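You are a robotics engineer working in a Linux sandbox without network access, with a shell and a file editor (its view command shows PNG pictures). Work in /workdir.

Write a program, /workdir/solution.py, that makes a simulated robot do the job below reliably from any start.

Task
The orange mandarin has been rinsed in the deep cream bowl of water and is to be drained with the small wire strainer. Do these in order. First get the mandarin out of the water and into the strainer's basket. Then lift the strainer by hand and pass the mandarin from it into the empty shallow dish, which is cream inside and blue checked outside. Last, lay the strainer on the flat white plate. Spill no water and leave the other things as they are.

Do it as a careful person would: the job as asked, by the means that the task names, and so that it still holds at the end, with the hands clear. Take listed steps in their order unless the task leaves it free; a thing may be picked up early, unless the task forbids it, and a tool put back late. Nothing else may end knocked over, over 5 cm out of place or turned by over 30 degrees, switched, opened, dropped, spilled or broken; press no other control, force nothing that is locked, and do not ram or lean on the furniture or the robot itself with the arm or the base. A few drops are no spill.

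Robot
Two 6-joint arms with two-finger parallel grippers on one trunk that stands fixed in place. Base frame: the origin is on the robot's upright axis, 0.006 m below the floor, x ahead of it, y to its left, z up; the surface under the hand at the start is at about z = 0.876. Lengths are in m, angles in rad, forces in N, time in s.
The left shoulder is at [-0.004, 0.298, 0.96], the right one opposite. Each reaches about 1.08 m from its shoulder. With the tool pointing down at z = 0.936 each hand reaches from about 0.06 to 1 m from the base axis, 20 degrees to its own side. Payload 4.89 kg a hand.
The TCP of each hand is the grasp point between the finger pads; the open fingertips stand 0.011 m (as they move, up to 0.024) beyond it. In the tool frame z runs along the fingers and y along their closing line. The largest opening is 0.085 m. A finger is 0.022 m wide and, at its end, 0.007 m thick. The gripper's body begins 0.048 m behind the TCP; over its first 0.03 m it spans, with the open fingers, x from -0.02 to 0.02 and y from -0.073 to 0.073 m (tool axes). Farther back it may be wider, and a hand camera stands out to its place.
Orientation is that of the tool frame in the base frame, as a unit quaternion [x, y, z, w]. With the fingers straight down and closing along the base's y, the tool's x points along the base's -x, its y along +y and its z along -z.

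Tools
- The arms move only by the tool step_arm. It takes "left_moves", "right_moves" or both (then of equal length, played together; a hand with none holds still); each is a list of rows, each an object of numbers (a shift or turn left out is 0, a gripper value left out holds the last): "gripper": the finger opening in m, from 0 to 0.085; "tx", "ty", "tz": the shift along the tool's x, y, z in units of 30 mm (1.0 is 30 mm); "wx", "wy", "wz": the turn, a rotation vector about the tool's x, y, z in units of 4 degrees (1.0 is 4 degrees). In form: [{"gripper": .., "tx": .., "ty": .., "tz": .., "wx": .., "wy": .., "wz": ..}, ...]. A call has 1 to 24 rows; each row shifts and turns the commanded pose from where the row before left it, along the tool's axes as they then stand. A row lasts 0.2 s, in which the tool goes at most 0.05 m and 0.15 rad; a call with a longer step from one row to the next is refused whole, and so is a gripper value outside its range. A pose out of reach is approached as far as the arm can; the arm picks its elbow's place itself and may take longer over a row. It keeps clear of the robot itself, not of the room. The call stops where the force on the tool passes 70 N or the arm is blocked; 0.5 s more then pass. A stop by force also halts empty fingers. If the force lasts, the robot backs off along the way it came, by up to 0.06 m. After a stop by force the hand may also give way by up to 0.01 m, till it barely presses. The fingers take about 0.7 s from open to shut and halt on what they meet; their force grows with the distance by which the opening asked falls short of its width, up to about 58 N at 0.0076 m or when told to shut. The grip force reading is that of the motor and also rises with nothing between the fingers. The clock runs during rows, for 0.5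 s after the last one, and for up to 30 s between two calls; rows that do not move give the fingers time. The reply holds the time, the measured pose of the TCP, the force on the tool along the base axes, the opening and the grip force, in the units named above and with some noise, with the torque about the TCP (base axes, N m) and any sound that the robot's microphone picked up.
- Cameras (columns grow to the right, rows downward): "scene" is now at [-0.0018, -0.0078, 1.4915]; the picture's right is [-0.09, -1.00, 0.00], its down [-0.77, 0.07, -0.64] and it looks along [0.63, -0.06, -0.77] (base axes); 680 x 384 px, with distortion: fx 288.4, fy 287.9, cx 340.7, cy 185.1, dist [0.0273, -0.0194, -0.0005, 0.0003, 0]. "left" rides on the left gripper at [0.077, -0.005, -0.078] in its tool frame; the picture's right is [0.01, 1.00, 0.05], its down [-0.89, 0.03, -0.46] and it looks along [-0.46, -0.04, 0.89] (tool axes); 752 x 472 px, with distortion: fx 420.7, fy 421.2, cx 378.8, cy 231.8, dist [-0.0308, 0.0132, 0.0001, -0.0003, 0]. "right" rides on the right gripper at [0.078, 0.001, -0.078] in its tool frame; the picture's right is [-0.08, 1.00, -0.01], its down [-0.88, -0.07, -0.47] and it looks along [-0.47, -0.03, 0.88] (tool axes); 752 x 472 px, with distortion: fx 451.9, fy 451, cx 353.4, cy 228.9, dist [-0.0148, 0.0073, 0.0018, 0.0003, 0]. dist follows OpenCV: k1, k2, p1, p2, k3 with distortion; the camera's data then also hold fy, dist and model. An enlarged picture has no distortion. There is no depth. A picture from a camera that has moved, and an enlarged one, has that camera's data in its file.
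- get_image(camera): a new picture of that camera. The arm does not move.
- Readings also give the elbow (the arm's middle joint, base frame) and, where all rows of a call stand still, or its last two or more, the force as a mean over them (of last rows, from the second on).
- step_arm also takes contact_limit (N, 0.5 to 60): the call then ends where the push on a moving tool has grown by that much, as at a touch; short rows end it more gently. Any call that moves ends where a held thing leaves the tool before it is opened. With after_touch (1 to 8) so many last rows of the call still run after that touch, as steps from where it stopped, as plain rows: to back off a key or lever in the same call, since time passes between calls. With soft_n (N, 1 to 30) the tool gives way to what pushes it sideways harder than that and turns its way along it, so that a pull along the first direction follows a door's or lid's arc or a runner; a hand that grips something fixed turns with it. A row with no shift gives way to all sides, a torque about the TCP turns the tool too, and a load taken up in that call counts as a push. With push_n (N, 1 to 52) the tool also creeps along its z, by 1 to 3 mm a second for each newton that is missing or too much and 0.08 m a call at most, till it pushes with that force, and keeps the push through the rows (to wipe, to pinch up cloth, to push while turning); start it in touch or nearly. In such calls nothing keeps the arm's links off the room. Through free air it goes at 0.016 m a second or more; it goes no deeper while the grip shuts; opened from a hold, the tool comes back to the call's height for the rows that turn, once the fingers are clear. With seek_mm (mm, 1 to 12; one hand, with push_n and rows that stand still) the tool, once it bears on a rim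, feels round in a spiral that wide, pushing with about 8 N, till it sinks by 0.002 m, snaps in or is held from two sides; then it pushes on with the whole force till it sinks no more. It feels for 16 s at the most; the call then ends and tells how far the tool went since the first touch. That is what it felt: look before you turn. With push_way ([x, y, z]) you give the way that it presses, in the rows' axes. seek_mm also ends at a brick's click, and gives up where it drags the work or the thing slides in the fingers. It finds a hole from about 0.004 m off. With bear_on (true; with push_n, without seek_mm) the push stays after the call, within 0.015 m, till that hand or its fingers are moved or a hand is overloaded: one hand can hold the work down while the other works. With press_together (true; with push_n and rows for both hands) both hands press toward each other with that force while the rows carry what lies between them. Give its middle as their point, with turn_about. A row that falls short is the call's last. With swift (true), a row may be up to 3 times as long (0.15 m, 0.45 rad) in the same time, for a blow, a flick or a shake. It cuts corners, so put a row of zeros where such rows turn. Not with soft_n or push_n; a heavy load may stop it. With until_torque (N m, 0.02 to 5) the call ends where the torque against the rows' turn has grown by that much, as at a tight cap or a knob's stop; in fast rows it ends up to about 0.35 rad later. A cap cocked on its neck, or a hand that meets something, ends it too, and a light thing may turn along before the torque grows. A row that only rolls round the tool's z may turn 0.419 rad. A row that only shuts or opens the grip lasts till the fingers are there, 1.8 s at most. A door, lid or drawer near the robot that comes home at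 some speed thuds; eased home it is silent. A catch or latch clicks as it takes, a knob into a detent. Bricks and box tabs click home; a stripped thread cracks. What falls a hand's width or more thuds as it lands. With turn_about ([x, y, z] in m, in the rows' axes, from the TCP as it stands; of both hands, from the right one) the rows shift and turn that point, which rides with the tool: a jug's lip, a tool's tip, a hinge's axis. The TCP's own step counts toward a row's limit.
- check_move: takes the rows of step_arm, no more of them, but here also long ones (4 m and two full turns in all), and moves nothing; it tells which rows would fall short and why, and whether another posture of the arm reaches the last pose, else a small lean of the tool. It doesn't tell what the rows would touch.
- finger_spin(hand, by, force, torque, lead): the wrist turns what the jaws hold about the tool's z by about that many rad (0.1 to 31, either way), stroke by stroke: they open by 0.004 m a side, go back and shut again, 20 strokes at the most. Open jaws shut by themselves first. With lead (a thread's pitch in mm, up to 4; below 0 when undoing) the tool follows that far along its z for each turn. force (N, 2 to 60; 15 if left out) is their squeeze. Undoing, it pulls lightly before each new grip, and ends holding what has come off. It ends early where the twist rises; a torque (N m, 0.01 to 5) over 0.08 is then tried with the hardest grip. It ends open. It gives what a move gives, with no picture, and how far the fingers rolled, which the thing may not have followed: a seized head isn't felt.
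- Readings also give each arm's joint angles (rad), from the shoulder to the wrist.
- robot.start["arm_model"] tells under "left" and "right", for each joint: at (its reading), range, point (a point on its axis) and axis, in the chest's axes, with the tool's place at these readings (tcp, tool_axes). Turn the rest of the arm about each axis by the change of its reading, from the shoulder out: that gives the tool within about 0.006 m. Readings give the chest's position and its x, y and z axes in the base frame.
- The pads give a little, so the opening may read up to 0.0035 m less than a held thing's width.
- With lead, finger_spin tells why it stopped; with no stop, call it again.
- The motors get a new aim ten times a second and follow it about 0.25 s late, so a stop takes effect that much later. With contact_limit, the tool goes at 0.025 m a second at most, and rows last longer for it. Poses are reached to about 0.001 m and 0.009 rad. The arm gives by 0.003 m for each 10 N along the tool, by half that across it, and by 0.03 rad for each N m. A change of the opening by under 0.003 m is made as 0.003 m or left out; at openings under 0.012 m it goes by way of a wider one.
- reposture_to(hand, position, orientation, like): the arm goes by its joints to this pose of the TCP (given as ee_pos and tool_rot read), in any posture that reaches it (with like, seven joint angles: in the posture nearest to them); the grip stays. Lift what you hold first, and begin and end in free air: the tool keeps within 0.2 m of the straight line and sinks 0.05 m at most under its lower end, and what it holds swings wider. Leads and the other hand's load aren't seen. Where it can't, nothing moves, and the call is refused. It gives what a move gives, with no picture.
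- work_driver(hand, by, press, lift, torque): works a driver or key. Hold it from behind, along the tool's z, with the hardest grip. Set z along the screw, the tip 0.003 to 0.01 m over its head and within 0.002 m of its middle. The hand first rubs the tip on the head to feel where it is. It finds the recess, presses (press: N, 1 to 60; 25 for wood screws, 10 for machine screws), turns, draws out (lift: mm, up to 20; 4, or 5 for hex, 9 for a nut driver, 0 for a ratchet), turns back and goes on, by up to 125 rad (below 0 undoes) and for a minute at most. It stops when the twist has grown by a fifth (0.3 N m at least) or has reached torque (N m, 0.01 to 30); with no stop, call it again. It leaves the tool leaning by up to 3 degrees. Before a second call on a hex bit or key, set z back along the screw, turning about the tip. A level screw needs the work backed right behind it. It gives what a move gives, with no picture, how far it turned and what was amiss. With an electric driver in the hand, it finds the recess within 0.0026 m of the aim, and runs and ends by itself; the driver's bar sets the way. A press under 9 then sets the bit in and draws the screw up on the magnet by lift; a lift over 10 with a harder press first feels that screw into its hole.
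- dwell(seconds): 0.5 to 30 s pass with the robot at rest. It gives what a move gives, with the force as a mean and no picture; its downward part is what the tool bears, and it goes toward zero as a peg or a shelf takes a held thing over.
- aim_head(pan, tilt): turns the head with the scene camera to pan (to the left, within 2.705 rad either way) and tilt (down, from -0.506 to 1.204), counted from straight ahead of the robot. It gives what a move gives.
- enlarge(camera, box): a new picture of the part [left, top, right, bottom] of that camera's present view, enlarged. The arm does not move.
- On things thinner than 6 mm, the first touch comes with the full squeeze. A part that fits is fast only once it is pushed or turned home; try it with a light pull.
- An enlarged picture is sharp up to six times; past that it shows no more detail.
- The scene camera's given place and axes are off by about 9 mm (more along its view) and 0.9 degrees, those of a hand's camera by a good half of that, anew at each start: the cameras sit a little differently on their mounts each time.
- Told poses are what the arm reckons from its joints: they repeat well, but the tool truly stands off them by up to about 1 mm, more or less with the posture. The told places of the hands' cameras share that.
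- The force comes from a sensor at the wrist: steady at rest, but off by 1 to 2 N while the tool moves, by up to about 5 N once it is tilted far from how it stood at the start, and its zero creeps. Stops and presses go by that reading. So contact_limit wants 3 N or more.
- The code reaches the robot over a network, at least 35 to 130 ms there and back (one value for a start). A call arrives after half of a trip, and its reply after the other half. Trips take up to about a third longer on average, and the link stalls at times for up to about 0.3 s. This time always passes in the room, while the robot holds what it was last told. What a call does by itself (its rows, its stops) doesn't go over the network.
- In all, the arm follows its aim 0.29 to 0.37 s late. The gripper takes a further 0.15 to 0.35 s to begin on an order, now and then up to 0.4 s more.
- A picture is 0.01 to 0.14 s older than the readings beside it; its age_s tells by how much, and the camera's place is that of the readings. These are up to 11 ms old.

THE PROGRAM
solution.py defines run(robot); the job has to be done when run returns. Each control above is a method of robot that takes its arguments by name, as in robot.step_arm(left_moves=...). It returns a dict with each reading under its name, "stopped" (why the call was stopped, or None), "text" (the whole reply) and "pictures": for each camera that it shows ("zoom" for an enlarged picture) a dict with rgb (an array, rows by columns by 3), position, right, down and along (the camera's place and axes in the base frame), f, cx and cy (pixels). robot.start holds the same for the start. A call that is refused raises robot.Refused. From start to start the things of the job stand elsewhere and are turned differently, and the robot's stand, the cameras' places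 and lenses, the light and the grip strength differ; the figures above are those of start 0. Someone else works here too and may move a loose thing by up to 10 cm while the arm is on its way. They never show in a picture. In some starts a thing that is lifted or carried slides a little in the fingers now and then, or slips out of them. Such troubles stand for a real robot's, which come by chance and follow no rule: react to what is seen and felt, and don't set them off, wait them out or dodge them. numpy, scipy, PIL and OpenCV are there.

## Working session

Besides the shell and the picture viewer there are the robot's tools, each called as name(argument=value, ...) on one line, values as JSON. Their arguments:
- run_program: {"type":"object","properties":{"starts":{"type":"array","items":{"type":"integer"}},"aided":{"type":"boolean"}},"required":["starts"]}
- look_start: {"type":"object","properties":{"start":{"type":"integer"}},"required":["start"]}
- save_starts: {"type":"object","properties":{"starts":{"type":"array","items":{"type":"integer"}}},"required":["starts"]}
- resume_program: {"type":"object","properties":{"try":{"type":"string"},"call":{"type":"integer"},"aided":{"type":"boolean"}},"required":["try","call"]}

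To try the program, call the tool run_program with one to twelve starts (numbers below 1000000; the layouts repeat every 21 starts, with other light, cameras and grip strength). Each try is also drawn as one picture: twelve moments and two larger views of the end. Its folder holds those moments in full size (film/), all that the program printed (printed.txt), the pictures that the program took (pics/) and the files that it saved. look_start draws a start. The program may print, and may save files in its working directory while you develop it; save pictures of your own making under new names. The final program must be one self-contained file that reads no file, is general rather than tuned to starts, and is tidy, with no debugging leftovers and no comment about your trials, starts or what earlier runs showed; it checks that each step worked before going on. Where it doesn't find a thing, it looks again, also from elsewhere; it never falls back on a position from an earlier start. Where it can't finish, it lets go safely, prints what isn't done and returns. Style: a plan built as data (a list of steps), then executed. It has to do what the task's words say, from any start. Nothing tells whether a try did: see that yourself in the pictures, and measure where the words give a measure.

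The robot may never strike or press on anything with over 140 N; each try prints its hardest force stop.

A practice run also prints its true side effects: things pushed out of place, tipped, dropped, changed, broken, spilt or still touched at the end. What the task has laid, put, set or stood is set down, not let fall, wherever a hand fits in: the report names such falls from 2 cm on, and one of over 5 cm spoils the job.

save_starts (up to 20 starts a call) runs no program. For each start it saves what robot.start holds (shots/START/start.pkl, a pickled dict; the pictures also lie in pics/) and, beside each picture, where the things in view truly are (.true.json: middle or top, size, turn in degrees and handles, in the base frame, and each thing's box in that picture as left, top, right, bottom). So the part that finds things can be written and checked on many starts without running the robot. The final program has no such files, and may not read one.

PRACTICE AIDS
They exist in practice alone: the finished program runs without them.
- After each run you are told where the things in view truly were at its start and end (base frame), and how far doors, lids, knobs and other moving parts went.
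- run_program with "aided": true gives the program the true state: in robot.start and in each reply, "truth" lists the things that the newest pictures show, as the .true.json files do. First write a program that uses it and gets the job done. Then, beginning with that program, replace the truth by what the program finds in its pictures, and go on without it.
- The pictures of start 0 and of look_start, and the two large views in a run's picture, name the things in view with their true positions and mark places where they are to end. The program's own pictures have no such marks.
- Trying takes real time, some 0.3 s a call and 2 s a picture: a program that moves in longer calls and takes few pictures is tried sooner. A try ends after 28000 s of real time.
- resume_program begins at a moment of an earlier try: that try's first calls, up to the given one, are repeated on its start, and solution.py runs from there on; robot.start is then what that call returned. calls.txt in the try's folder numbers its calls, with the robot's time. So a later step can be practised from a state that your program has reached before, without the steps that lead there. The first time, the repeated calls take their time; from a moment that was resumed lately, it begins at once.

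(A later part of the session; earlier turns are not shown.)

View /workdir/runs/092_start2032/film.png

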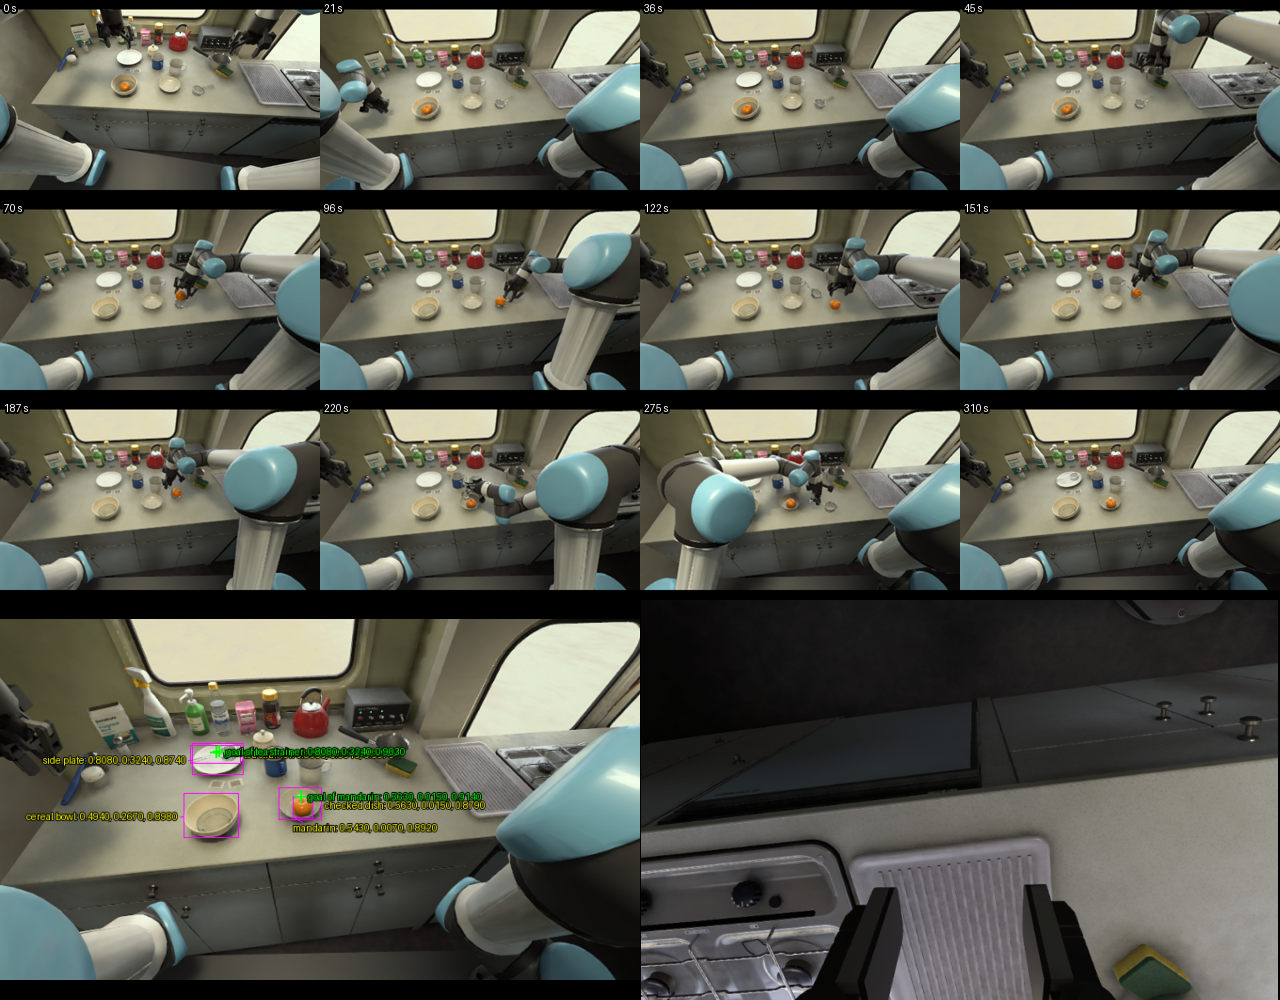

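```bash
cd /workdir && cat runs/092_start2032/printed.txt && md5sum runs/092_start2032/solution.py solution.py && sed -n 1,420p solution.py
```

```text
step: get ready
step: find the mandarin
step: feel the height of the counter
step: find the other things
step: take the mandarin
step: set the mandarin in the basket
step: lift the strainer
step: tip the mandarin into the dish
Setback: stopped in row 22 (right hand): the held thing left the tool; the commanded pose is now the measured one
Setback: the strainer is no longer in the hand
step: take the mandarin
step: set the mandarin in the basket
step: lift the strainer
Setback: the strainer is out of reach
step: lift the strainer
step: tip the mandarin into the dish
step: take the strainer in a hand that reaches the plate
step: lay the strainer on the plate
step: withdraw the hands
Done.
06fe91fb3abb5e158958547bf6c7f579  runs/092_start2032/solution.py
06fe91fb3abb5e158958547bf6c7f579  solution.py
"""Drain a mandarin: bowl of water -> strainer -> dish, then lay the strainer on the plate.

Things are found by fitting their outlines to the pictures, first from the head and then from a hand just before
it acts; heights are found by touch. PLAN, at the end, lists the steps, each with the check that it worked.
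"""
import itertools
from collections import namedtuple

import cv2
import numpy as np
from scipy import ndimage
from scipy.optimize import least_squares
from scipy.spatial.transform import Rotation

X, Y, Z = np.eye(3)
UNMOVED = np.eye(4)
DEG = np.pi / 180
HANDS = ("left", "right")


# ---------------------------------------------------------------- geometry
# Poses are 4 x 4 matrices; lengths are in m and angles in rad.

def unit(v):
    return v / (np.linalg.norm(v, axis=-1, keepdims=True) + 1e-12)


def wrap(angle):
    return (angle + np.pi) % (2 * np.pi) - np.pi


def make_pose(position=(0, 0, 0), rotation=None):
    pose = np.eye(4)
    pose[:3, 3] = position
    if rotation is not None:
        pose[:3, :3] = rotation
    return pose


def shift(x=0.0, y=0.0, z=0.0):
    return make_pose((x, y, z))


def turn(rotvec):
    return make_pose(rotation=cv2.Rodrigues(np.asarray(rotvec, float))[0])


def inverse(pose):
    back = pose[:3, :3].T
    return make_pose(-back @ pose[:3, 3], back)


def place(pose):
    return pose[:3, 3]


def heading(pose):
    return np.arctan2(pose[1, 0], pose[0, 0])


def transform(pose, points):
    return np.asarray(points) @ pose[:3, :3].T + pose[:3, 3]


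def swept(poses, points):
    return np.array([transform(pose, points) for pose in poses])


def turn_between(a, b):
    """Rotation vector from pose a to pose b, in the axes of a."""
    return Rotation.from_matrix(a[:3, :3].T @ b[:3, :3]).as_rotvec()


def apart(a, b):
    """Horizontal distance between two points."""
    return float(np.hypot(a[0] - b[0], a[1] - b[1]))


# ---------------------------------------------------------------- shapes
# An outline is an array of short strokes (n x 2 x 3) in the thing's own frame.

def polyline(corners, spacing):
    strokes = []
    for a, b in zip(corners, corners[1:]):
        n = max(1, round(np.linalg.norm(np.subtract(b, a)) / spacing))
        points = np.linspace(a, b, n + 1)
        strokes += zip(points, points[1:])
    return np.array(strokes)


def circle(radius, n=48):
    angles = np.linspace(0, 2 * np.pi, n + 1)
    return polyline(radius * np.stack([np.cos(angles), np.sin(angles), 0 * angles], 1), 1.0)


def mirrored(*parts):
    half = np.concatenate(parts)
    return np.concatenate([half, half * [1, -1, 1]])


OPEN_FINGERS = mirrored(*(polyline(edge, spacing) for edge, spacing in (
    ([(-0.006, 0.0427, 0.0104), (0.006, 0.0427, 0.0104)], 0.002),
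    ([(-0.011, 0.0427, 0.005), (-0.011, 0.0427, -0.016)], 0.003),
    ([(0.010, 0.0432, 0.0084), (0.010, 0.0488, 0.0084)], 0.0007),
    ([(0.011, 0.0493, 0.006), (0.011, 0.0493, -0.020)], 0.003),
    ([(0.011, 0.0442, 0.006), (0.011, 0.0442, -0.020)], 0.005),
    ([(0.011, 0.0427, 0.006), (0.011, 0.0427, -0.020)], 0.005))))

# The strainer's frame lies in the middle of its rim: z out of the basket, the handle along -x.
BASKET_RADIUS = 0.0337
STRAINER_HANDLE = mirrored(polyline([(-0.037, 0.0097, -0.0015), (-0.056, 0.0061, -0.0015), (-0.134, 0.008, -0.0005),
                                     (-0.1405, 0.0057, -0.0005), (-0.143, 0, -0.0005)], 0.005))
STRAINER_EAR = mirrored(polyline([(0.037, 0.0073, -0.003), (0.0435, 0.0067, -0.003), (0.0465, 0.004, -0.003),
                                  (0.0465, 0, -0.003)], 0.005))
HANDLE_FLANKS = np.array(list(itertools.product(np.arange(-0.15, -0.07, 0.008), (-0.027, -0.021, 0.021, 0.027), [0])))
STRAINER = np.concatenate([circle(BASKET_RADIUS, 36), STRAINER_HANDLE, STRAINER_EAR])
STRAINER_CLOSE_UP = np.concatenate([circle(BASKET_RADIUS - 0.002, 36), circle(BASKET_RADIUS + 0.002, 36),
                                    STRAINER_HANDLE, STRAINER_EAR])
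BASKET_BODY = np.concatenate([circle(radius, 12)[:, 0] - depth * Z for radius, depth in (
    (0.036, -0.002), (0.036, 0.004), (0.030, 0.018), (0.025, 0.028), (0.016, 0.035), (0.004, 0.037))])
STRAINER_BODY = np.concatenate([BASKET_BODY, STRAINER_HANDLE[::2, 1] - 0.001 * Z, STRAINER_EAR[:, 1] - 0.001 * Z])
STRAINER_MIDDLE = np.array([-0.045, 0, 0])
GRIP_POINT = np.array([-0.072, 0, -0.001])
# Where the basket would swing to if the handle turned between the pads.
BASKET_DROOP = np.concatenate([transform(turn(angle * DEG * Y), BASKET_BODY - GRIP_POINT) + GRIP_POINT
                               for angle in (30, 60)])
HANDLE_SLOPE = 14 * DEG
STRAINER_LYING = shift(z=0.038) @ turn(-HANDLE_SLOPE * Y)

Vessel = namedtuple("Vessel", "radius height floor")
VESSELS = {"bowl": Vessel(0.0747, 0.066, 0.008),
           "dish": Vessel(0.066, 0.030, 0.004),
           "plate": Vessel(0.095, 0.020, 0.006)}
FRUIT_RADIUS, FRUIT_HALF_HEIGHT = 0.031, 0.023
FRUIT_SEAT = np.array([0, 0, 0.011])
FRUIT_BODY = np.concatenate([circle(0.03, 8)[:, 0], circle(0.018, 8)[:, 0] - FRUIT_HALF_HEIGHT * Z])


def fingertip_reach(opening):
    """How far the fingertips stand beyond the TCP."""
    return float(np.interp(opening, (0.018, 0.04, 0.06, 0.075, 0.085), (0.024, 0.0224, 0.019, 0.015, 0.011)))


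def hand_parts(opening):
    """Corner points, in the tool's frame, of each finger, each linkage, the palm and the camera."""
    def slab(x, y, z):
        return list(itertools.product(x, y, [z]))

    half, tip, pad = opening / 2, fingertip_reach(opening), (-0.011, 0.011)
    finger = np.array(slab(pad, (half, half + 0.008), tip) + slab(pad, (half, half + 0.015), tip - 0.02)
                      + slab(pad, (half, half + 0.015), tip - 0.04))
    link = np.array(slab(pad, (half, half + 0.03), tip - 0.042)
                    + slab((-0.02, 0.02), (half, 0.06 + 0.3 * half), -0.045))
    palm = np.concatenate([circle(0.043, 6)[:, 0] + depth * Z for depth in (-0.075, -0.14)])
    camera = np.array([corner for z in (-0.07, -0.11) for corner in slab((0.06, 0.11), (-0.022, 0.022), z)])
    return [finger, finger * [1, -1, 1], link, link * [1, -1, 1], palm, camera]


# ---------------------------------------------------------------- pictures

def paint_hull(image, pixels, value, margin):
    hull = cv2.convexHull(np.clip(pixels, -5000, 5000).astype(np.int32).reshape(-1, 1, 2))
    cv2.fillConvexPoly(image, hull, value)
    cv2.polylines(image, [hull], True, value, 2 * int(margin) + 1)


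class View:
    """A picture with its camera, whose told pose is corrected by a motion in the base frame."""

    def __init__(self, picture, correction=UNMOVED):
        self.rgb = np.asarray(picture["rgb"], np.float32)
        axes = Rotation.from_matrix(np.array([picture[k] for k in ("right", "down", "along")]).T)
        self.camera = correction @ make_pose(picture["position"], axes.as_matrix())
        self.focal = np.array([picture["f"], picture.get("fy", picture["f"])])
        self.centre = np.array([picture["cx"], picture["cy"]])
        self.dist = np.array(picture.get("dist", np.zeros(5)), float)
        tone = cv2.GaussianBlur(np.log(self.rgb + 0.3 * np.median(self.rgb) + 5), (0, 0), 0.9)
        gx, gy = cv2.Sobel(tone, -1, 1, 0), cv2.Sobel(tone, -1, 0, 1)
        power = (gx * gx + gy * gy).sum(2) + 1e-9
        # Edge contrast in units of the picture's grain, and edge direction as a doubled angle.
        self.contrast = np.sqrt(power) / max(float(np.sqrt(np.median(power))), 0.02)
        self.edginess = self.contrast ** 2 / (self.contrast ** 2 + 12)
        self.direction = np.dstack([(gx * gx - gy * gy).sum(2), 2 * (gx * gy).sum(2)]) / power[..., None]
        self.colour = self.white_balanced()
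        red, green, blue = np.moveaxis(self.colour, 2, 0)
        self.hue = (green - blue) / np.maximum(red - blue, 0.01)
        orange = (blue < 0.47 * red) & (self.hue > 0.17) & (self.hue < 0.72) & (red > 0.25)
        self.orange = cv2.morphologyEx(orange.astype(np.uint8), cv2.MORPH_OPEN, np.ones((3, 3)))
        self.clear = np.pad(np.ones(np.subtract(orange.shape, 6), np.uint8), 3)

    def white_balanced(self):
        """The picture, scaled so that its usual pale colour is (1, 1, 1)."""
        smooth = cv2.GaussianBlur(self.rgb, (0, 0), 1.0) + 1
        some = smooth.reshape(-1, 3)[::7]
        pale = (some.min(1) > 0.55 * some.max(1)) & (some.mean(1) > 0.5 * some.mean())
        return smooth / np.median(some[pale] if pale.any() else some, 0)

    def project(self, points):
        local = transform(inverse(self.camera), points)
        depth = np.maximum(local[..., 2], 1e-3)
        x, y = local[..., 0] / depth, local[..., 1] / depth
        k1, k2, p1, p2, k3 = self.dist
        r2 = np.minimum(x * x + y * y, 2.5)
        gain = 1 + r2 * (k1 + r2 * (k2 + r2 * k3))
        return np.stack([x * gain + 2 * p1 * x * y + p2 * (r2 + 2 * x * x),
                         y * gain + 2 * p2 * x * y + p1 * (r2 + 2 * y * y)], -1) * self.focal + self.centre

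    def rays(self, pixels):
        bent = ((np.asarray(pixels, float) - self.centre) / self.focal).reshape(-1, 1, 2)
        flat = cv2.undistortPoints(bent, np.eye(3), self.dist)[:, 0]
        return unit(np.column_stack([flat, np.ones(len(flat))])) @ self.camera[:3, :3].T

    def pixels_per_metre(self, point):
        return self.focal[0] / max(transform(inverse(self.camera), point)[2], 0.05)

    def hide(self, pixels):
        """Mark the hull of these pixels as covered by something near."""
        paint_hull(self.clear, pixels, 0, 2)

    def shows(self, pixels):
        return self.sample(self.clear, pixels) > 0

    @staticmethod
    def sample(image, pixels):
        """Values of an image at pixels (... x n x 2); zero outside the picture."""
        grid = pixels.reshape(-1, pixels.shape[-2], 2).astype(np.float32)
        values = [cv2.remap(image, grid[i:i + 30000], None, cv2.INTER_LINEAR) for i in range(0, len(grid), 30000)]
        return np.concatenate(values).reshape(pixels.shape[:-1] + image.shape[2:])

    def edges(self, blur, levelled):
        """Field of oriented edges; levelled, every clear edge counts the same."""
        weight = self.edginess if levelled else self.contrast
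        return cv2.GaussianBlur(self.direction * weight[..., None], (0, 0), max(blur, 0.3))

    def mean_at(self, image, points):
        """Mean of an image where these points (... x n x 3) show in it."""
        return self.sample(image, self.project(points)).mean(-1)

    def strokes(self, outline):
        """Middles and normals, in the picture, of an outline's strokes."""
        ends = self.project(outline)
        along = unit(ends[..., 1, :] - ends[..., 0, :])
        return ends.mean(-2), along[..., ::-1] * [1, -1]

    def response(self, field, pixels, normals):
        value = self.sample(field, pixels)
        nx, ny = normals[..., 0], normals[..., 1]
        return value[..., 0] * (nx * nx - ny * ny) + value[..., 1] * 2 * nx * ny


Fit = namedtuple("Fit", "pose scale support")


def fit_outline(view, outline, guess, spread, reach=0.006, width=0.001):
    """Pull an outline onto the picture's edges.

    spread tells how far the guess may be off: shift (3) and turn (3) in its own axes, and scale.
    The result's support is the share of the visible strokes that then lie on an edge.
    """
    spread = np.array(spread, float)
    zoom = view.pixels_per_metre(place(guess))
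    field = view.edges(width * zoom, levelled=False)
    slack = max(1.0, 0.8 * width * zoom)

    def posed(x):
        d = x * spread
        return guess @ shift(*d[:3]) @ turn(d[3:6]), 1 + d[6]

    def strokes(x):
        pose, scale = posed(x)
        return view.strokes(transform(pose, outline * scale))

    def nearest_edges(x, span):
        middles, normals = strokes(x)
        offsets = np.linspace(-1, 1, 41) * max(span * zoom, 3 * slack)
        profile = view.response(field, middles[:, None] + offsets[:, None] * normals[:, None], normals[:, None])
        crest = (profile[:, 1:-1] >= profile[:, :-2]) & (profile[:, 1:-1] > profile[:, 2:])
        profile = np.maximum(profile[:, 1:-1] * crest, 0)
        best = (np.sqrt(profile) * np.exp(-(offsets[1:-1] / offsets[-1]) ** 2)).argmax(1)
        weight = np.clip((profile[np.arange(len(best)), best] - 1.0) / 2.0, 0, 1) * view.shows(middles)
        return middles, normals, offsets[best + 1], weight

    x = np.zeros(7)
    for span in (reach, reach * 0.6, reach * 0.35, reach * 0.2):
        middles, normals, gaps, weight = nearest_edges(x, span)

        def misfit(values):
            miss = (((strokes(values)[0] - middles) * normals).sum(1) - gaps) / max(slack, 0.25 * span * zoom)
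            return np.concatenate([weight * np.sign(miss) * np.sqrt(np.log1p(4 * miss * miss)), values])

        x = least_squares(misfit, x, max_nfev=15).x
    middles, _, gaps, weight = nearest_edges(x, 0.0)
    shown = max(view.shows(middles).sum(), len(outline) / 4)
    return Fit(*posed(x), float((weight * (np.abs(gaps) < 1.6 * slack)).sum() / shown))


def mounting_error(view, tool):
    """Correction of a hand camera's told pose, in the tool's frame, from where it sees the open fingers."""
    field, across = view.edges(2.0, levelled=True), np.arange(-0.016, 0.0161, 0.001)
    guesses = []
    for depth in np.arange(-0.03, 0.0301, 0.002):
        shifts = np.array(list(itertools.product(across, across, [depth]))) @ (inverse(tool) @ view.camera)[:3, :3].T
        scores = view.response(field, *view.strokes(transform(tool, OPEN_FINGERS + shifts[:, None, None]))).mean(1)
        guesses.append((scores.max(), tuple(shifts[scores.argmax()])))
    spread = (0.005,) * 3 + (0.3 * DEG,) * 3 + (0,)
    fits = [fit_outline(view, OPEN_FINGERS, tool @ shift(*guess), spread, 0.0015, 0.0001)
            for _, guess in sorted(guesses)[-3:]]
    fit = max(fits, key=lambda fit: fit.support)
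    return inverse(fit.pose) @ tool, fit.support


# ---------------------------------------------------------------- finding things

WORK_AREA = ((0.24, 1.06), (-0.66, 0.72))
LYING_SPREAD = (0.01, 0.01, 0.002, 0.08, 0.12, 0.1, 0.01)
FALLEN_SPREAD = (0.02, 0.02, 0.02, 0.15, 0.2, 0.1, 0)
RIM_SPREAD = (0.01, 0.01, 0, 0, 0, 0, 0.015)
GOOD_SUPPORT = 0.6
LOOSE_PARTS = (("strainer", np.concatenate([BASKET_BODY, STRAINER_EAR[:, 0]])), ("strainer", STRAINER_HANDLE[:, 0]),
               ("mandarin", np.concatenate([FRUIT_BODY, -FRUIT_BODY])))


def plane_grid(region, level, step):
    xs, ys = np.meshgrid(*(np.arange(low, high, step) for low, high in region), indexing="ij")
    return np.stack([xs, ys, np.full(xs.shape, level)], -1)


def around(point, radius):
    return [(value - radius, value + radius) for value in point[:2]]


def match(view, field, outlines):
    """Mean edge response of placed outlines (... x n x 2 x 3) over their visible strokes."""
    middles, normals = view.strokes(outlines)
    shown = view.shows(middles)
    return (view.response(field, middles, normals) * shown).sum(-1) / np.maximum(shown.sum(-1), 0.6 * shown.shape[-1])


def best_places(view, region, level, count, rate, step=0.004):
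    """The places on the plane z = level that rate(places, edge field) likes best, the best first."""
    grid = plane_grid(region, level, step)
    shown = ndimage.binary_dilation(view.shows(view.project(grid)), iterations=12)
    if not shown.any():
        return []
    cells = grid[shown]
    field = view.edges(0.7 * step * view.pixels_per_metre(cells.mean(0)), levelled=True)
    scores = np.zeros(shown.shape)
    scores[shown] = np.concatenate([rate(chunk, field) for chunk in np.array_split(cells, len(cells) // 2000 + 1)])
    peaks = (scores == ndimage.maximum_filter(scores, 5)) & (scores > 0.05)
    return grid[peaks][np.argsort(-scores[peaks])[:count]]


def best_fit(fits):
    sound = [fit for fit in fits if fit.support > GOOD_SUPPORT and abs(fit.scale - 1) < 0.07]
    return max(sound, key=lambda fit: fit.support, default=None)


def strainer_hints(view, region, level):
    """Rough poses at which the strainer may lie, each with a score, the best first.

    It shows as a tangle of fine edges, or the mandarin, within a ring that has a thin handle, on plain ground.
    """
    def turned(shape, n):
        return np.array([transform(turn(2 * np.pi * k / n * Z) @ STRAINER_LYING, shape) for k in range(n)])

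    def basket_likeness(points, field):
        rim = match(view, field, points[:, None, None, None] + turned(circle(BASKET_RADIUS, 14), 4)).max(1)
        inside, outside = (points[:, None] + circle(radius, 16)[:, 0] + 0.025 * Z for radius in (0.02, 0.06))
        return rim + 3 * view.mean_at(tangle, inside) + view.mean_at(plain, outside) - 1

    blur = 0.004 * view.pixels_per_metre([*np.mean(region, 1), level])
    tangle = cv2.GaussianBlur(view.edginess, (0, 0), blur) - np.linalg.norm(view.edges(blur, levelled=True), axis=2)
    tangle, plain = np.minimum(tangle + view.orange, 0.3), (1 - view.edginess) * view.clear
    wires, flanks = turned(STRAINER_HANDLE, 120), turned(HANDLE_FLANKS, 120)
    hints = []
    for point in best_places(view, region, level, 12, basket_likeness):
        field = view.edges(0.0025 * view.pixels_per_metre(point), levelled=True)
        scores = match(view, field, wires + point) + 2 * view.mean_at(plain, flanks + point)
        pose = shift(*point) @ turn(2 * np.pi * scores.argmax() / len(scores) * Z) @ STRAINER_LYING
        hints.append((scores.max() + basket_likeness(point[None], field)[0], pose))
    return sorted(hints, key=lambda hint: -hint[0])


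def find_strainer(view, region, level, guess, fallen):
    """Fit of the strainer near the guess, or else in the region; None if it isn't seen."""
    def fitted(pose, spread):
        fit = fit_outline(view, STRAINER, pose, spread)
        crowding = view.mean_at(view.edginess * view.clear, transform(fit.pose, HANDLE_FLANKS))
        return fit._replace(support=fit.support - max(0, crowding - 0.25))

    def settled(pose):
        """It lies on the counter unless it has fallen and another height and tilt fit clearly better."""
        flat = shift(*place(pose)[:2], level) @ turn(heading(pose) * Z)
        lying = fitted(flat @ STRAINER_LYING, LYING_SPREAD)
        other = best_fit([fitted(start, FALLEN_SPREAD) for start in (pose, flat, lying.pose) if fallen])
        return other if other and other.support > lying.support + 0.08 else lying

    fits = [] if guess is None else [settled(guess)]
    for rise in (0, 0.05) if fallen else (0,):
        if not best_fit([fit for fit in fits if fit.support > 0.75]):
            fits += [fit for fit in (settled(pose) for _, pose in strainer_hints(view, region, level + rise)[:3])
                     if view.mean_at(view.clear, transform(fit.pose, STRAINER[:, 0])) > 0.5]
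    return best_fit(fits)


def is_pale_inside(view, vessel, rim):
    """Whether the inside of a rim is pale, and no darker than the counter round it."""
    def brightness(radii, depth):
        rings = np.concatenate([circle(r * vessel.radius)[:, 0] for r in radii])
        pixels = view.project(transform(rim, rings - depth * Z))
        return np.log(view.sample(view.colour, pixels)[view.shows(pixels)]).mean(1)

    inside, outside = brightness((0.45, 0.6, 0.75, 0.88), 0), brightness((1.3, 1.5, 1.7), vessel.height)
    return min(len(inside), len(outside)) >= 8 and np.median(inside) > max(np.median(outside) - 0.08, -0.1)


def find_vessel(view, name, region, level, guess, others):
    """Fit of a vessel's rim near the guess, or else in the region, but not at the others' places; or None."""
    def fitted(point):
        return fit_outline(view, circle(vessel.radius), shift(*point[:2], top), RIM_SPREAD, width=0.0012)
```

run_program(starts=[2043,2044,2045,2046,2047,2048,2049,2050,2051,2052], aided=false)

```text
start 2043: the program ran to its end; ended at 184 s after 100 calls; force stops 0; side effects: none; picture: runs/093_start2043/film.png
truly, at the start (base frame, m): mandarin middle [0.489, 0.149, 0.892], turned -94.0 degrees; tea strainer middle [0.431, -0.289, 0.885], turned 174.0 degrees; checked dish middle [0.396, -0.112, 0.877], turned -91.0 degrees; side plate middle [0.818, 0.19, 0.871], turned -69.0 degrees; cereal bowl middle [0.489, 0.149, 0.895], turned -94.0 degrees; enamel mug middle [0.637, -0.017, 0.901], turned 172.0 degrees; tea bag middle [0.641, 0.122, 0.864]; tea bag middle [0.651, 0.186, 0.864]; sponge middle [0.597, -0.511, 0.88]; milk pan middle [0.691, -0.408, 0.91], turned 90.0 degrees; enamel mug middle [0.681, -0.127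, 0.901], turned -172.0 degrees; kettle lid middle [0.825, -0.268, 0.974], turned 131.0 degrees
truly, at the end (base frame, m): mandarin middle [0.395, -0.114, 0.889], turned -37.0 degrees; tea strainer middle [0.814, 0.183, 0.895], turned 60.0 degrees; checked dish middle [0.393, -0.113, 0.877], turned -92.0 degrees; side plate middle [0.818, 0.19, 0.871], turned -69.0 degrees; draining board middle [0.487, -0.741, 0.867], turned -96.0 degrees; sponge middle [0.597, -0.511, 0.88]
truly, parts that move: utensil drawer slides from 0 (shut) to 360 (open) mm: 0 at the start, 0 to 0 on the way, 0 at the end; dial turns from 0 (shut) to 355 (open) degrees: 0 at the start, 0 to 0 on the way, 0 at the end; linen drawer slides from 0 (shut) to 360 (open) mm: 0 at the start, 0 to 0 on the way, 0 at the end; fridge switch turns from 0 (shut) to 48 (open) degrees: 48 at the start, 48 to 48 on the way, 48 at the end; bench light switch turns from 0 (shut) to 48 (open) degrees: 48 at the start, 48 to 48 on the way, 48 at the end; washing-up liquid pump slides from 0 (shut) to 13 (open) mm: -0 at the start, -0 to -0 on the way, -0 at the end
step: get ready
step: find the mandarin
step: feel the height of the counter
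step: find the other things
step: take the mandarin
step: set the mandarin in the basket
step: lift the strainer
step: tip the mandarin into the dish
step: take the strainer in a hand that reaches the plate
step: lay the strainer on the plate
step: withdraw the hands
Done.

start 2044: the program ran to its end; ended at 223 s after 119 calls; force stops 0; side effects: none; picture: runs/093_start2044/film.png
truly, at the start (base frame, m): mandarin middle [0.434, 0.284, 0.905], turned -96.0 degrees; tea strainer middle [0.547, -0.17, 0.898], turned 116.0 degrees; checked dish middle [0.386, 0.007, 0.89], turned -87.0 degrees; side plate middle [0.69, 0.476, 0.884], turned 162.0 degrees; cereal bowl middle [0.434, 0.284, 0.908], turned -96.0 degrees; enamel mug middle [0.61, 0.164, 0.914], turned 155.0 degrees; tea bag middle [0.62, 0.254, 0.878]; tea bag middle [0.619, 0.319, 0.878]; sponge middle [0.67, -0.387, 0.892]; milk pan middle [0.736, -0.287, 0.923], turned 116.0 degrees; enamel mug middle [0.729, 0.018, 0.914], turned -178.0 degrees; sugar bowl lid middle [0.858, 0.175, 0.95], turned -83.0 degrees
truly, at the end (base frame, m): mandarin middle [0.387, -0.005, 0.902], turned -102.0 degrees; tea strainer middle [0.688, 0.481, 0.908], turned -75.0 degrees; checked dish middle [0.386, 0.008, 0.89], turned -87.0 degrees; side plate middle [0.69, 0.476, 0.884], turned 161.0 degrees; cereal bowl middle [0.434, 0.284, 0.908], turned -96.0 degrees; draining board middle [0.611, -0.623, 0.88], turned -86.0 degrees; tea bag middle [0.619, 0.319, 0.878]; left igniter button middle [0.501, -0.886, 0.871], slid to -0.0 (shut 0.0, open 0.003)
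truly, parts that move: left igniter button slides from 0 (shut) to 3 (open) mm: -0 at the start, -0 to -0 on the way, -0 at the end; utensil drawer slides from 0 (shut) to 360 (open) mm: 0 at the start, 0 to 0 on the way, 0 at the end; dial turns from 0 (shut) to 355 (open) degrees: 0 at the start, 0 to 0 on the way, 0 at the end; linen drawer slides from 0 (shut) to 360 (open) mm: 0 at the start, 0 to 0 on the way, 0 at the end; fridge switch turns from 0 (shut) to 48 (open) degrees: 48 at the start, 48 to 48 on the way, 48 at the end; aisle light switch turns from 0 (shut) to 48 (open) degrees: -0 at the start, -0 to -0 on the way, -0 at the end; washing-up liquid pump slides from 0 (shut) to 13 (open) mm: -0 at the start, -0 to -0 on the way, -0 at the end; spray bottle trigger turns from 0 (shut) to 20 (open) degrees: -0 at the start, -0 to -0 on the way, -0 at the end
step: get ready
step: find the mandarin
step: feel the height of the counter
step: find the other things
step: take the mandarin
step: set the mandarin in the basket
step: lift the strainer
step: tip the mandarin into the dish
step: take the strainer in a hand that reaches the plate
step: lay the strainer on the plate
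step: withdraw the hands
Done.

start 2045: the program ran to its end; ended at 223 s after 123 calls; force stops 0; side effects: none; picture: runs/093_start2045/film.png
truly, at the start (base frame, m): mandarin middle [0.472, 0.24, 0.904], turned -95.0 degrees; tea strainer middle [0.546, -0.201, 0.897], turned 76.0 degrees; checked dish middle [0.462, 0.035, 0.888], turned 101.0 degrees; side plate middle [0.762, 0.51, 0.883], turned 62.0 degrees; cereal bowl middle [0.472, 0.24, 0.907], turned -95.0 degrees; tea bag middle [0.629, 0.234, 0.876]; tea bag middle [0.627, 0.299, 0.876]; enamel mug middle [0.667, 0.073, 0.913], turned -145.0 degrees; sugar bowl lid middle [0.806, 0.145, 0.944], turned -98.0 degrees; sugar bowl middle [0.806, 0.145, 0.903], turned -98.0 degrees; enamel mug middle [0.681, -0.038, 0.913], turned -145.0 degrees
truly, at the end (base frame, m): mandarin middle [0.479, -0.004, 0.907], turned -156.0 degrees; tea strainer middle [0.758, 0.516, 0.907], turned -60.0 degrees; checked dish middle [0.465, 0.022, 0.888], turned 104.0 degrees; side plate middle [0.762, 0.51, 0.883], turned 62.0 degrees; cereal bowl middle [0.472, 0.24, 0.907], turned -95.0 degrees; draining board middle [0.637, -0.642, 0.878], turned -85.0 degrees; dial middle [0.63, 0.699, 0.921], turned to 0.0 degrees (shut 0.0, open 355.0); tea bag middle [0.627, 0.299, 0.876]
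truly, parts that move: dial turns from 0 (shut) to 355 (open) degrees: 0 at the start, 0 to 0 on the way, 0 at the end; utensil drawer slides from 0 (shut) to 360 (open) mm: 0 at the start, 0 to 0 on the way, 0 at the end; linen drawer slides from 0 (shut) to 360 (open) mm: 0 at the start, 0 to 0 on the way, 0 at the end; washing-up liquid pump slides from 0 (shut) to 13 (open) mm: -0 at the start, -0 to -0 on the way, -0 at the end; spray bottle trigger turns from 0 (shut) to 20 (open) degrees: -0 at the start, -0 to -0 on the way, -0 at the end
step: get ready
step: find the mandarin
step: feel the height of the counter
step: find the other things
step: take the mandarin
step: set the mandarin in the basket
step: lift the strainer
step: tip the mandarin into the dish
Setback: the strainer has slid down in the fingers
step: tip the mandarin into the dish
step: take the strainer in a hand that reaches the plate
step: lay the strainer on the plate
step: withdraw the hands
Done.

start 2046: the program ran to its end; ended at 263 s after 145 calls; force stops 0; side effects: none; picture: runs/093_start2046/film.png
truly, at the start (base frame, m): mandarin middle [0.503, 0.207, 0.895], turned -90.0 degrees; tea strainer middle [0.52, -0.113, 0.887], turned 138.0 degrees; checked dish middle [0.428, 0.059, 0.879], turned -82.0 degrees; side plate middle [0.81, 0.47, 0.873], turned 75.0 degrees; tea bag middle [0.66, 0.283, 0.867]; cereal bowl middle [0.503, 0.207, 0.897], turned -90.0 degrees; tea bag middle [0.662, 0.218, 0.867]; dial middle [0.694, 0.635, 0.911], turned to 0.0 degrees (shut 0.0, open 355.0); kitchen timer middle [0.694, 0.635, 0.881], turned -63.0 degrees; enamel mug middle [0.703, 0.138, 0.903], turned -174.0 degrees; enamel mug middle [0.686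, -0.038, 0.903], turned -110.0 degrees; utensil drawer middle [0.508, 0.445, 0.734], slid to 0.0 (shut 0.0, open 0.36); pepper shaker middle [0.75, 0.716, 0.91], turned -86.0 degrees; washing-up liquid pump middle [0.982, 0.437, 1.035], slid to -0.0 (shut 0.0, open 0.013); salt shaker middle [0.847, 0.644, 0.907], turned -44.0 degrees
truly, at the end (base frame, m): mandarin middle [0.425, 0.079, 0.898], turned -157.0 degrees; tea strainer middle [0.809, 0.465, 0.897], turned 90.0 degrees; checked dish middle [0.405, 0.065, 0.879], turned -88.0 degrees; side plate middle [0.81, 0.47, 0.873], turned 75.0 degrees; cereal bowl middle [0.503, 0.207, 0.897], turned -90.0 degrees
truly, parts that move: dial turns from 0 (shut) to 355 (open) degrees: 0 at the start, 0 to 0 on the way, 0 at the end; utensil drawer slides from 0 (shut) to 360 (open) mm: 0 at the start, 0 to 0 on the way, 0 at the end; washing-up liquid pump slides from 0 (shut) to 13 (open) mm: -0 at the start, -0 to -0 on the way, -0 at the end; linen drawer slides from 0 (shut) to 360 (open) mm: 0 at the start, 0 to 0 on the way, 0 at the end; spray bottle trigger turns from 0 (shut) to 20 (open) degrees: -0 at the start, -0 to -0 on the way, -0 at the end
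step: get ready
step: find the mandarin
step: feel the height of the counter
step: find the other things
step: take the mandarin
step: set the mandarin in the basket
step: lift the strainer
step: tip the mandarin into the dish
Setback: stopped in row 6 (right hand): the held thing left the tool; the commanded pose is now the measured one
Setback: the strainer is no longer in the hand
step: take the mandarin
step: set the mandarin in the basket
step: lift the strainer
step: tip the mandarin into the dish
step: take the strainer in a hand that reaches the plate
step: lay the strainer on the plate
step: withdraw the hands
Done.

start 2047: the program ran to its end; ended at 250 s after 140 calls; force stops 0; side effects: none; picture: runs/093_start2047/film.png
truly, at the start (base frame, m): mandarin middle [0.508, 0.229, 0.91], turned -98.0 degrees; tea strainer middle [0.579, -0.146, 0.902], turned 75.0 degrees; checked dish middle [0.439, 0.044, 0.894], turned 40.0 degrees; side plate middle [0.845, 0.327, 0.888], turned 79.0 degrees; cereal bowl middle [0.508, 0.229, 0.912], turned -98.0 degrees; tea bag middle [0.684, 0.303, 0.882]; tea bag middle [0.683, 0.238, 0.882]; enamel mug middle [0.764, 0.156, 0.918], turned -158.0 degrees; enamel mug middle [0.754, -0.024, 0.918], turned -130.0 degrees; sugar bowl lid middle [0.904, 0.089, 0.952], turned -40.0 degrees
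truly, at the end (base frame, m): mandarin middle [0.439, 0.03, 0.906], turned -128.0 degrees; tea strainer middle [0.844, 0.332, 0.912], turned -75.0 degrees; checked dish middle [0.439, 0.046, 0.894], turned 40.0 degrees; side plate middle [0.845, 0.327, 0.888], turned 79.0 degrees; cereal bowl middle [0.508, 0.229, 0.912], turned -98.0 degrees; draining board middle [0.66, -0.638, 0.884], turned -87.0 degrees
truly, parts that move: utensil drawer slides from 0 (shut) to 360 (open) mm: 0 at the start, 0 to 0 on the way, 0 at the end; dial turns from 0 (shut) to 355 (open) degrees: 0 at the start, 0 to 0 on the way, 0 at the end; linen drawer slides from 0 (shut) to 360 (open) mm: 0 at the start, 0 to 0 on the way, 0 at the end; main switch turns from 0 (shut) to 48 (open) degrees: 48 at the start, 48 to 48 on the way, 48 at the end; water pump switch turns from 0 (shut) to 48 (open) degrees: 48 at the start, 48 to 48 on the way, 48 at the end; washing-up liquid pump slides from 0 (shut) to 13 (open) mm: -0 at the start, -0 to -0 on the way, -0 at the end
step: get ready
step: find the mandarin
step: feel the height of the counter
step: find the other things
step: take the mandarin
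step: set the mandarin in the basket
step: lift the strainer
step: tip the mandarin into the dish
step: take the strainer in a hand that reaches the plate
step: lay the strainer on the plate
step: withdraw the hands
Done.

start 2048: the program ran to its end; ended at 168 s after 98 calls; force stops 0; side effects: none; picture: runs/093_start2048/film.png
truly, at the start (base frame, m): mandarin middle [0.583, 0.182, 0.894], turned -77.0 degrees; tea strainer middle [0.512, -0.178, 0.887], turned -77.0 degrees; checked dish middle [0.506, 0.024, 0.878], turned 87.0 degrees; side plate middle [0.892, 0.24, 0.873], turned -37.0 degrees; cereal bowl middle [0.583, 0.182, 0.897], turned -77.0 degrees; enamel mug middle [0.723, -0.128, 0.903], turned -140.0 degrees; enamel mug middle [0.708, 0.047, 0.903], turned 141.0 degrees; tea bag middle [0.728, 0.157, 0.866]; tea bag middle [0.735, 0.221, 0.866]; kettle lid middle [0.923, -0.22, 0.976], turned 153.0 degrees
truly, at the end (base frame, m): mandarin middle [0.501, 0.004, 0.89], turned -169.0 degrees; tea strainer middle [0.887, 0.248, 0.897], turned -61.0 degrees; checked dish middle [0.508, 0.023, 0.878], turned 89.0 degrees; side plate middle [0.892, 0.24, 0.873], turned -37.0 degrees; draining board middle [0.605, -0.711, 0.868], turned -94.0 degrees
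truly, parts that move: utensil drawer slides from 0 (shut) to 360 (open) mm: 0 at the start, 0 to 0 on the way, 0 at the end; dial turns from 0 (shut) to 355 (open) degrees: 0 at the start, 0 to 0 on the way, 0 at the end; linen drawer slides from 0 (shut) to 360 (open) mm: 0 at the start, 0 to 0 on the way, 0 at the end; washing-up liquid pump slides from 0 (shut) to 13 (open) mm: -0 at the start, -0 to -0 on the way, -0 at the end
step: get ready
step: find the mandarin
step: feel the height of the counter
step: find the other things
step: take the mandarin
step: set the mandarin in the basket
step: lift the strainer
step: tip the mandarin into the dish
step: take the strainer in a hand that reaches the plate
step: lay the strainer on the plate
step: withdraw the hands
Done.

start 2049: the program ran to its end; ended at 213 s after 114 calls; force stops 0; side effects: none; picture: runs/093_start2049/film.png
truly, at the start (base frame, m): mandarin middle [0.509, 0.208, 0.901], turned -71.0 degrees; tea strainer middle [0.511, -0.236, 0.894], turned 136.0 degrees; checked dish middle [0.549, -0.004, 0.885], turned 22.0 degrees; side plate middle [0.732, 0.47, 0.88], turned 75.0 degrees; cereal bowl middle [0.509, 0.208, 0.904], turned -71.0 degrees; enamel mug middle [0.668, 0.099, 0.91], turned -149.0 degrees; tea bag middle [0.669, 0.212, 0.873]; tea bag middle [0.668, 0.277, 0.873]; enamel mug middle [0.728, -0.075, 0.91], turned -153.0 degrees; sugar bowl lid middle [0.891, 0.143, 0.947], turned -103.0 degrees; milk pan middle [0.795, -0.301, 0.919], turned 119.0 degrees; sponge middle [0.73, -0.451, 0.886]; sugar bowl middle [0.891, 0.143, 0.903], turned -103.0 degrees; linen drawer middle [0.565, -0.234, 0.741], slid to 0.0 (shut 0.0, open 0.36)
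truly, at the end (base frame, m): mandarin middle [0.551, 0.0, 0.897], turned -60.0 degrees; tea strainer middle [0.731, 0.473, 0.904], turned -60.0 degrees; checked dish middle [0.553, -0.002, 0.885], turned 22.0 degrees; side plate middle [0.733, 0.47, 0.88], turned 75.0 degrees; cereal bowl middle [0.509, 0.208, 0.904], turned -71.0 degrees; dial middle [0.67, 0.64, 0.918], turned to 0.0 degrees (shut 0.0, open 355.0)
truly, parts that move: linen drawer slides from 0 (shut) to 360 (open) mm: 0 at the start, 0 to 0 on the way, 0 at the end; dial turns from 0 (shut) to 355 (open) degrees: 0 at the start, 0 to 0 on the way, 0 at the end; utensil drawer slides from 0 (shut) to 360 (open) mm: 0 at the start, 0 to 0 on the way, 0 at the end; washing-up liquid pump slides from 0 (shut) to 13 (open) mm: -0 at the start, -0 to -0 on the way, -0 at the end; spray bottle trigger turns from 0 (shut) to 20 (open) degrees: -0 at the start, -0 to -0 on the way, -0 at the end
step: get ready
step: find the mandarin
step: feel the height of the counter
step: find the other things
step: take the mandarin
step: set the mandarin in the basket
step: lift the strainer
step: tip the mandarin into the dish
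step: take the strainer in a hand that reaches the plate
step: lay the strainer on the plate
step: withdraw the hands
Done.

start 2050: the program ran to its end; ended at 172 s after 97 calls; force stops 0; side effects: none; picture: runs/093_start2050/film.png
truly, at the start (base frame, m): mandarin middle [0.469, 0.233, 0.898], turned -95.0 degrees; tea strainer middle [0.511, -0.107, 0.89], turned 35.0 degrees; checked dish middle [0.406, 0.056, 0.882], turned -28.0 degrees; side plate middle [0.725, 0.412, 0.876], turned -74.0 degrees; cereal bowl middle [0.469, 0.233, 0.9], turned -95.0 degrees; tea bag middle [0.656, 0.281, 0.87]; tea bag middle [0.652, 0.216, 0.87]; milk pan middle [0.745, -0.374, 0.915], turned 65.0 degrees; enamel mug middle [0.684, 0.128, 0.906], turned 109.0 degrees; sponge middle [0.658, -0.449, 0.883]; enamel mug middle [0.763, -0.006, 0.906], turned 171.0 degrees; kettle lid middle [0.901, -0.155, 0.979], turned 78.0 degrees; linen drawer middle [0.512, -0.22, 0.737], slid to 0.0 (shut 0.0, open 0.36)
truly, at the end (base frame, m): mandarin middle [0.393, 0.082, 0.894], turned 115.0 degrees; tea strainer middle [0.724, 0.422, 0.9], turned -90.0 degrees; checked dish middle [0.402, 0.062, 0.882], turned -27.0 degrees; side plate middle [0.725, 0.412, 0.876], turned -74.0 degrees; draining board middle [0.585, -0.658, 0.872], turned -90.0 degrees; cereal bowl middle [0.469, 0.233, 0.9], turned -95.0 degrees
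truly, parts that move: linen drawer slides from 0 (shut) to 360 (open) mm: 0 at the start, 0 to 0 on the way, 0 at the end; utensil drawer slides from 0 (shut) to 360 (open) mm: 0 at the start, 0 to 0 on the way, 0 at the end; dial turns from 0 (shut) to 355 (open) degrees: 0 at the start, 0 to 0 on the way, 0 at the end; washing-up liquid pump slides from 0 (shut) to 13 (open) mm: -0 at the start, -0 to -0 on the way, -0 at the end; spray bottle trigger turns from 0 (shut) to 20 (open) degrees: -0 at the start, -0 to -0 on the way, -0 at the end
step: get ready
step: find the mandarin
step: feel the height of the counter
step: find the other things
step: take the mandarin
step: set the mandarin in the basket
step: lift the strainer
step: tip the mandarin into the dish
step: take the strainer in a hand that reaches the plate
step: lay the strainer on the plate
step: withdraw the hands
Done.

start 2051: the program ran to its end; ended at 225 s after 118 calls; force stops 0; side effects: none; picture: runs/093_start2051/film.png
truly, at the start (base frame, m): mandarin middle [0.517, 0.094, 0.894], turned -85.0 degrees; tea strainer middle [0.448, -0.359, 0.887], turned 36.0 degrees; checked dish middle [0.484, -0.102, 0.878], turned -58.0 degrees; side plate middle [0.858, 0.235, 0.873], turned 83.0 degrees; cereal bowl middle [0.517, 0.094, 0.897], turned -85.0 degrees; tea bag middle [0.671, 0.072, 0.866]; tea bag middle [0.68, 0.136, 0.866]; enamel mug middle [0.74, -0.045, 0.903], turned -169.0 degrees; enamel mug middle [0.682, -0.217, 0.903], turned 173.0 degrees; sponge middle [0.628, -0.592, 0.879]; milk pan middle [0.73, -0.453, 0.909], turned 98.0 degrees
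truly, at the end (base frame, m): mandarin middle [0.455, -0.11, 0.898], turned 158.0 degrees; tea strainer middle [0.854, 0.241, 0.897], turned -61.0 degrees; checked dish middle [0.483, -0.103, 0.878], turned -57.0 degrees; side plate middle [0.858, 0.235, 0.873], turned 83.0 degrees; draining board middle [0.541, -0.795, 0.868], turned -94.0 degrees; sponge middle [0.628, -0.592, 0.879]
truly, parts that move: utensil drawer slides from 0 (shut) to 360 (open) mm: 0 at the start, 0 to 0 on the way, 0 at the end; dial turns from 0 (shut) to 355 (open) degrees: 0 at the start, 0 to 0 on the way, 0 at the end; linen drawer slides from 0 (shut) to 360 (open) mm: 0 at the start, 0 to 0 on the way, 0 at the end; main switch turns from 0 (shut) to 48 (open) degrees: 48 at the start, 48 to 48 on the way, 48 at the end; water pump switch turns from 0 (shut) to 48 (open) degrees: 48 at the start, 48 to 48 on the way, 48 at the end; washing-up liquid pump slides from 0 (shut) to 13 (open) mm: -0 at the start, -0 to -0 on the way, -0 at the end; spray bottle trigger turns from 0 (shut) to 20 (open) degrees: -0 at the start, -0 to -0 on the way, -0 at the end
step: get ready
step: find the mandarin
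step: feel the height of the counter
step: find the other things
step: take the mandarin
step: set the mandarin in the basket
step: lift the strainer
step: tip the mandarin into the dish
step: take the strainer in a hand that reaches the plate
step: lay the strainer on the plate
step: withdraw the hands
Done.

start 2052: the program ran to its end; ended at 173 s after 97 calls; force stops 0; side effects: none; picture: runs/093_start2052/film.png
truly, at the start (base frame, m): mandarin middle [0.423, 0.235, 0.906], turned -96.0 degrees; tea strainer middle [0.448, -0.123, 0.899], turned -93.0 degrees; checked dish middle [0.406, 0.08, 0.89], turned 94.0 degrees; side plate middle [0.669, 0.467, 0.885], turned 7.0 degrees; cereal bowl middle [0.423, 0.235, 0.909], turned -96.0 degrees; tea bag middle [0.601, 0.311, 0.878]; tea bag middle [0.604, 0.246, 0.878]; enamel mug middle [0.669, 0.166, 0.915], turned 113.0 degrees; sponge middle [0.677, -0.415, 0.891]; enamel mug middle [0.612, -0.023, 0.915], turned -112.0 degrees; milk pan middle [0.824, -0.3, 0.924], turned 105.0 degrees; sugar bowl lid middle [0.807, 0.122, 0.957], turned -56.0 degrees; linen drawer middle [0.509, -0.202, 0.745], slid to 0.0 (shut 0.0, open 0.36)
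truly, at the end (base frame, m): mandarin middle [0.379, 0.104, 0.902], turned 108.0 degrees; tea strainer middle [0.674, 0.461, 0.909], turned 135.0 degrees; checked dish middle [0.393, 0.086, 0.89], turned 93.0 degrees; side plate middle [0.669, 0.467, 0.885], turned 7.0 degrees; cereal bowl middle [0.423, 0.235, 0.909], turned -96.0 degrees; draining board middle [0.626, -0.63, 0.88], turned -84.0 degrees; dial middle [0.583, 0.718, 0.923], turned to 0.0 degrees (shut 0.0, open 355.0); tea bag middle [0.601, 0.311, 0.878]; kitchen timer middle [0.583, 0.718, 0.892], turned -47.0 degrees
truly, parts that move: linen drawer slides from 0 (shut) to 360 (open) mm: 0 at the start, 0 to 0 on the way, 0 at the end; dial turns from 0 (shut) to 355 (open) degrees: 0 at the start, 0 to 0 on the way, 0 at the end; utensil drawer slides from 0 (shut) to 360 (open) mm: 0 at the start, 0 to 0 on the way, 0 at the end; washing-up liquid pump slides from 0 (shut) to 13 (open) mm: -0 at the start, -0 to -0 on the way, -0 at the end; spray bottle trigger turns from 0 (shut) to 20 (open) degrees: -0 at the start, -0 to -0 on the way, -0 at the end
step: get ready
step: find the mandarin
step: feel the height of the counter
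step: find the other things
step: take the mandarin
step: set the mandarin in the basket
step: lift the strainer
step: tip the mandarin into the dish
step: take the strainer in a hand that reaches the plate
step: lay the strainer on the plate
step: withdraw the hands
Done.
```

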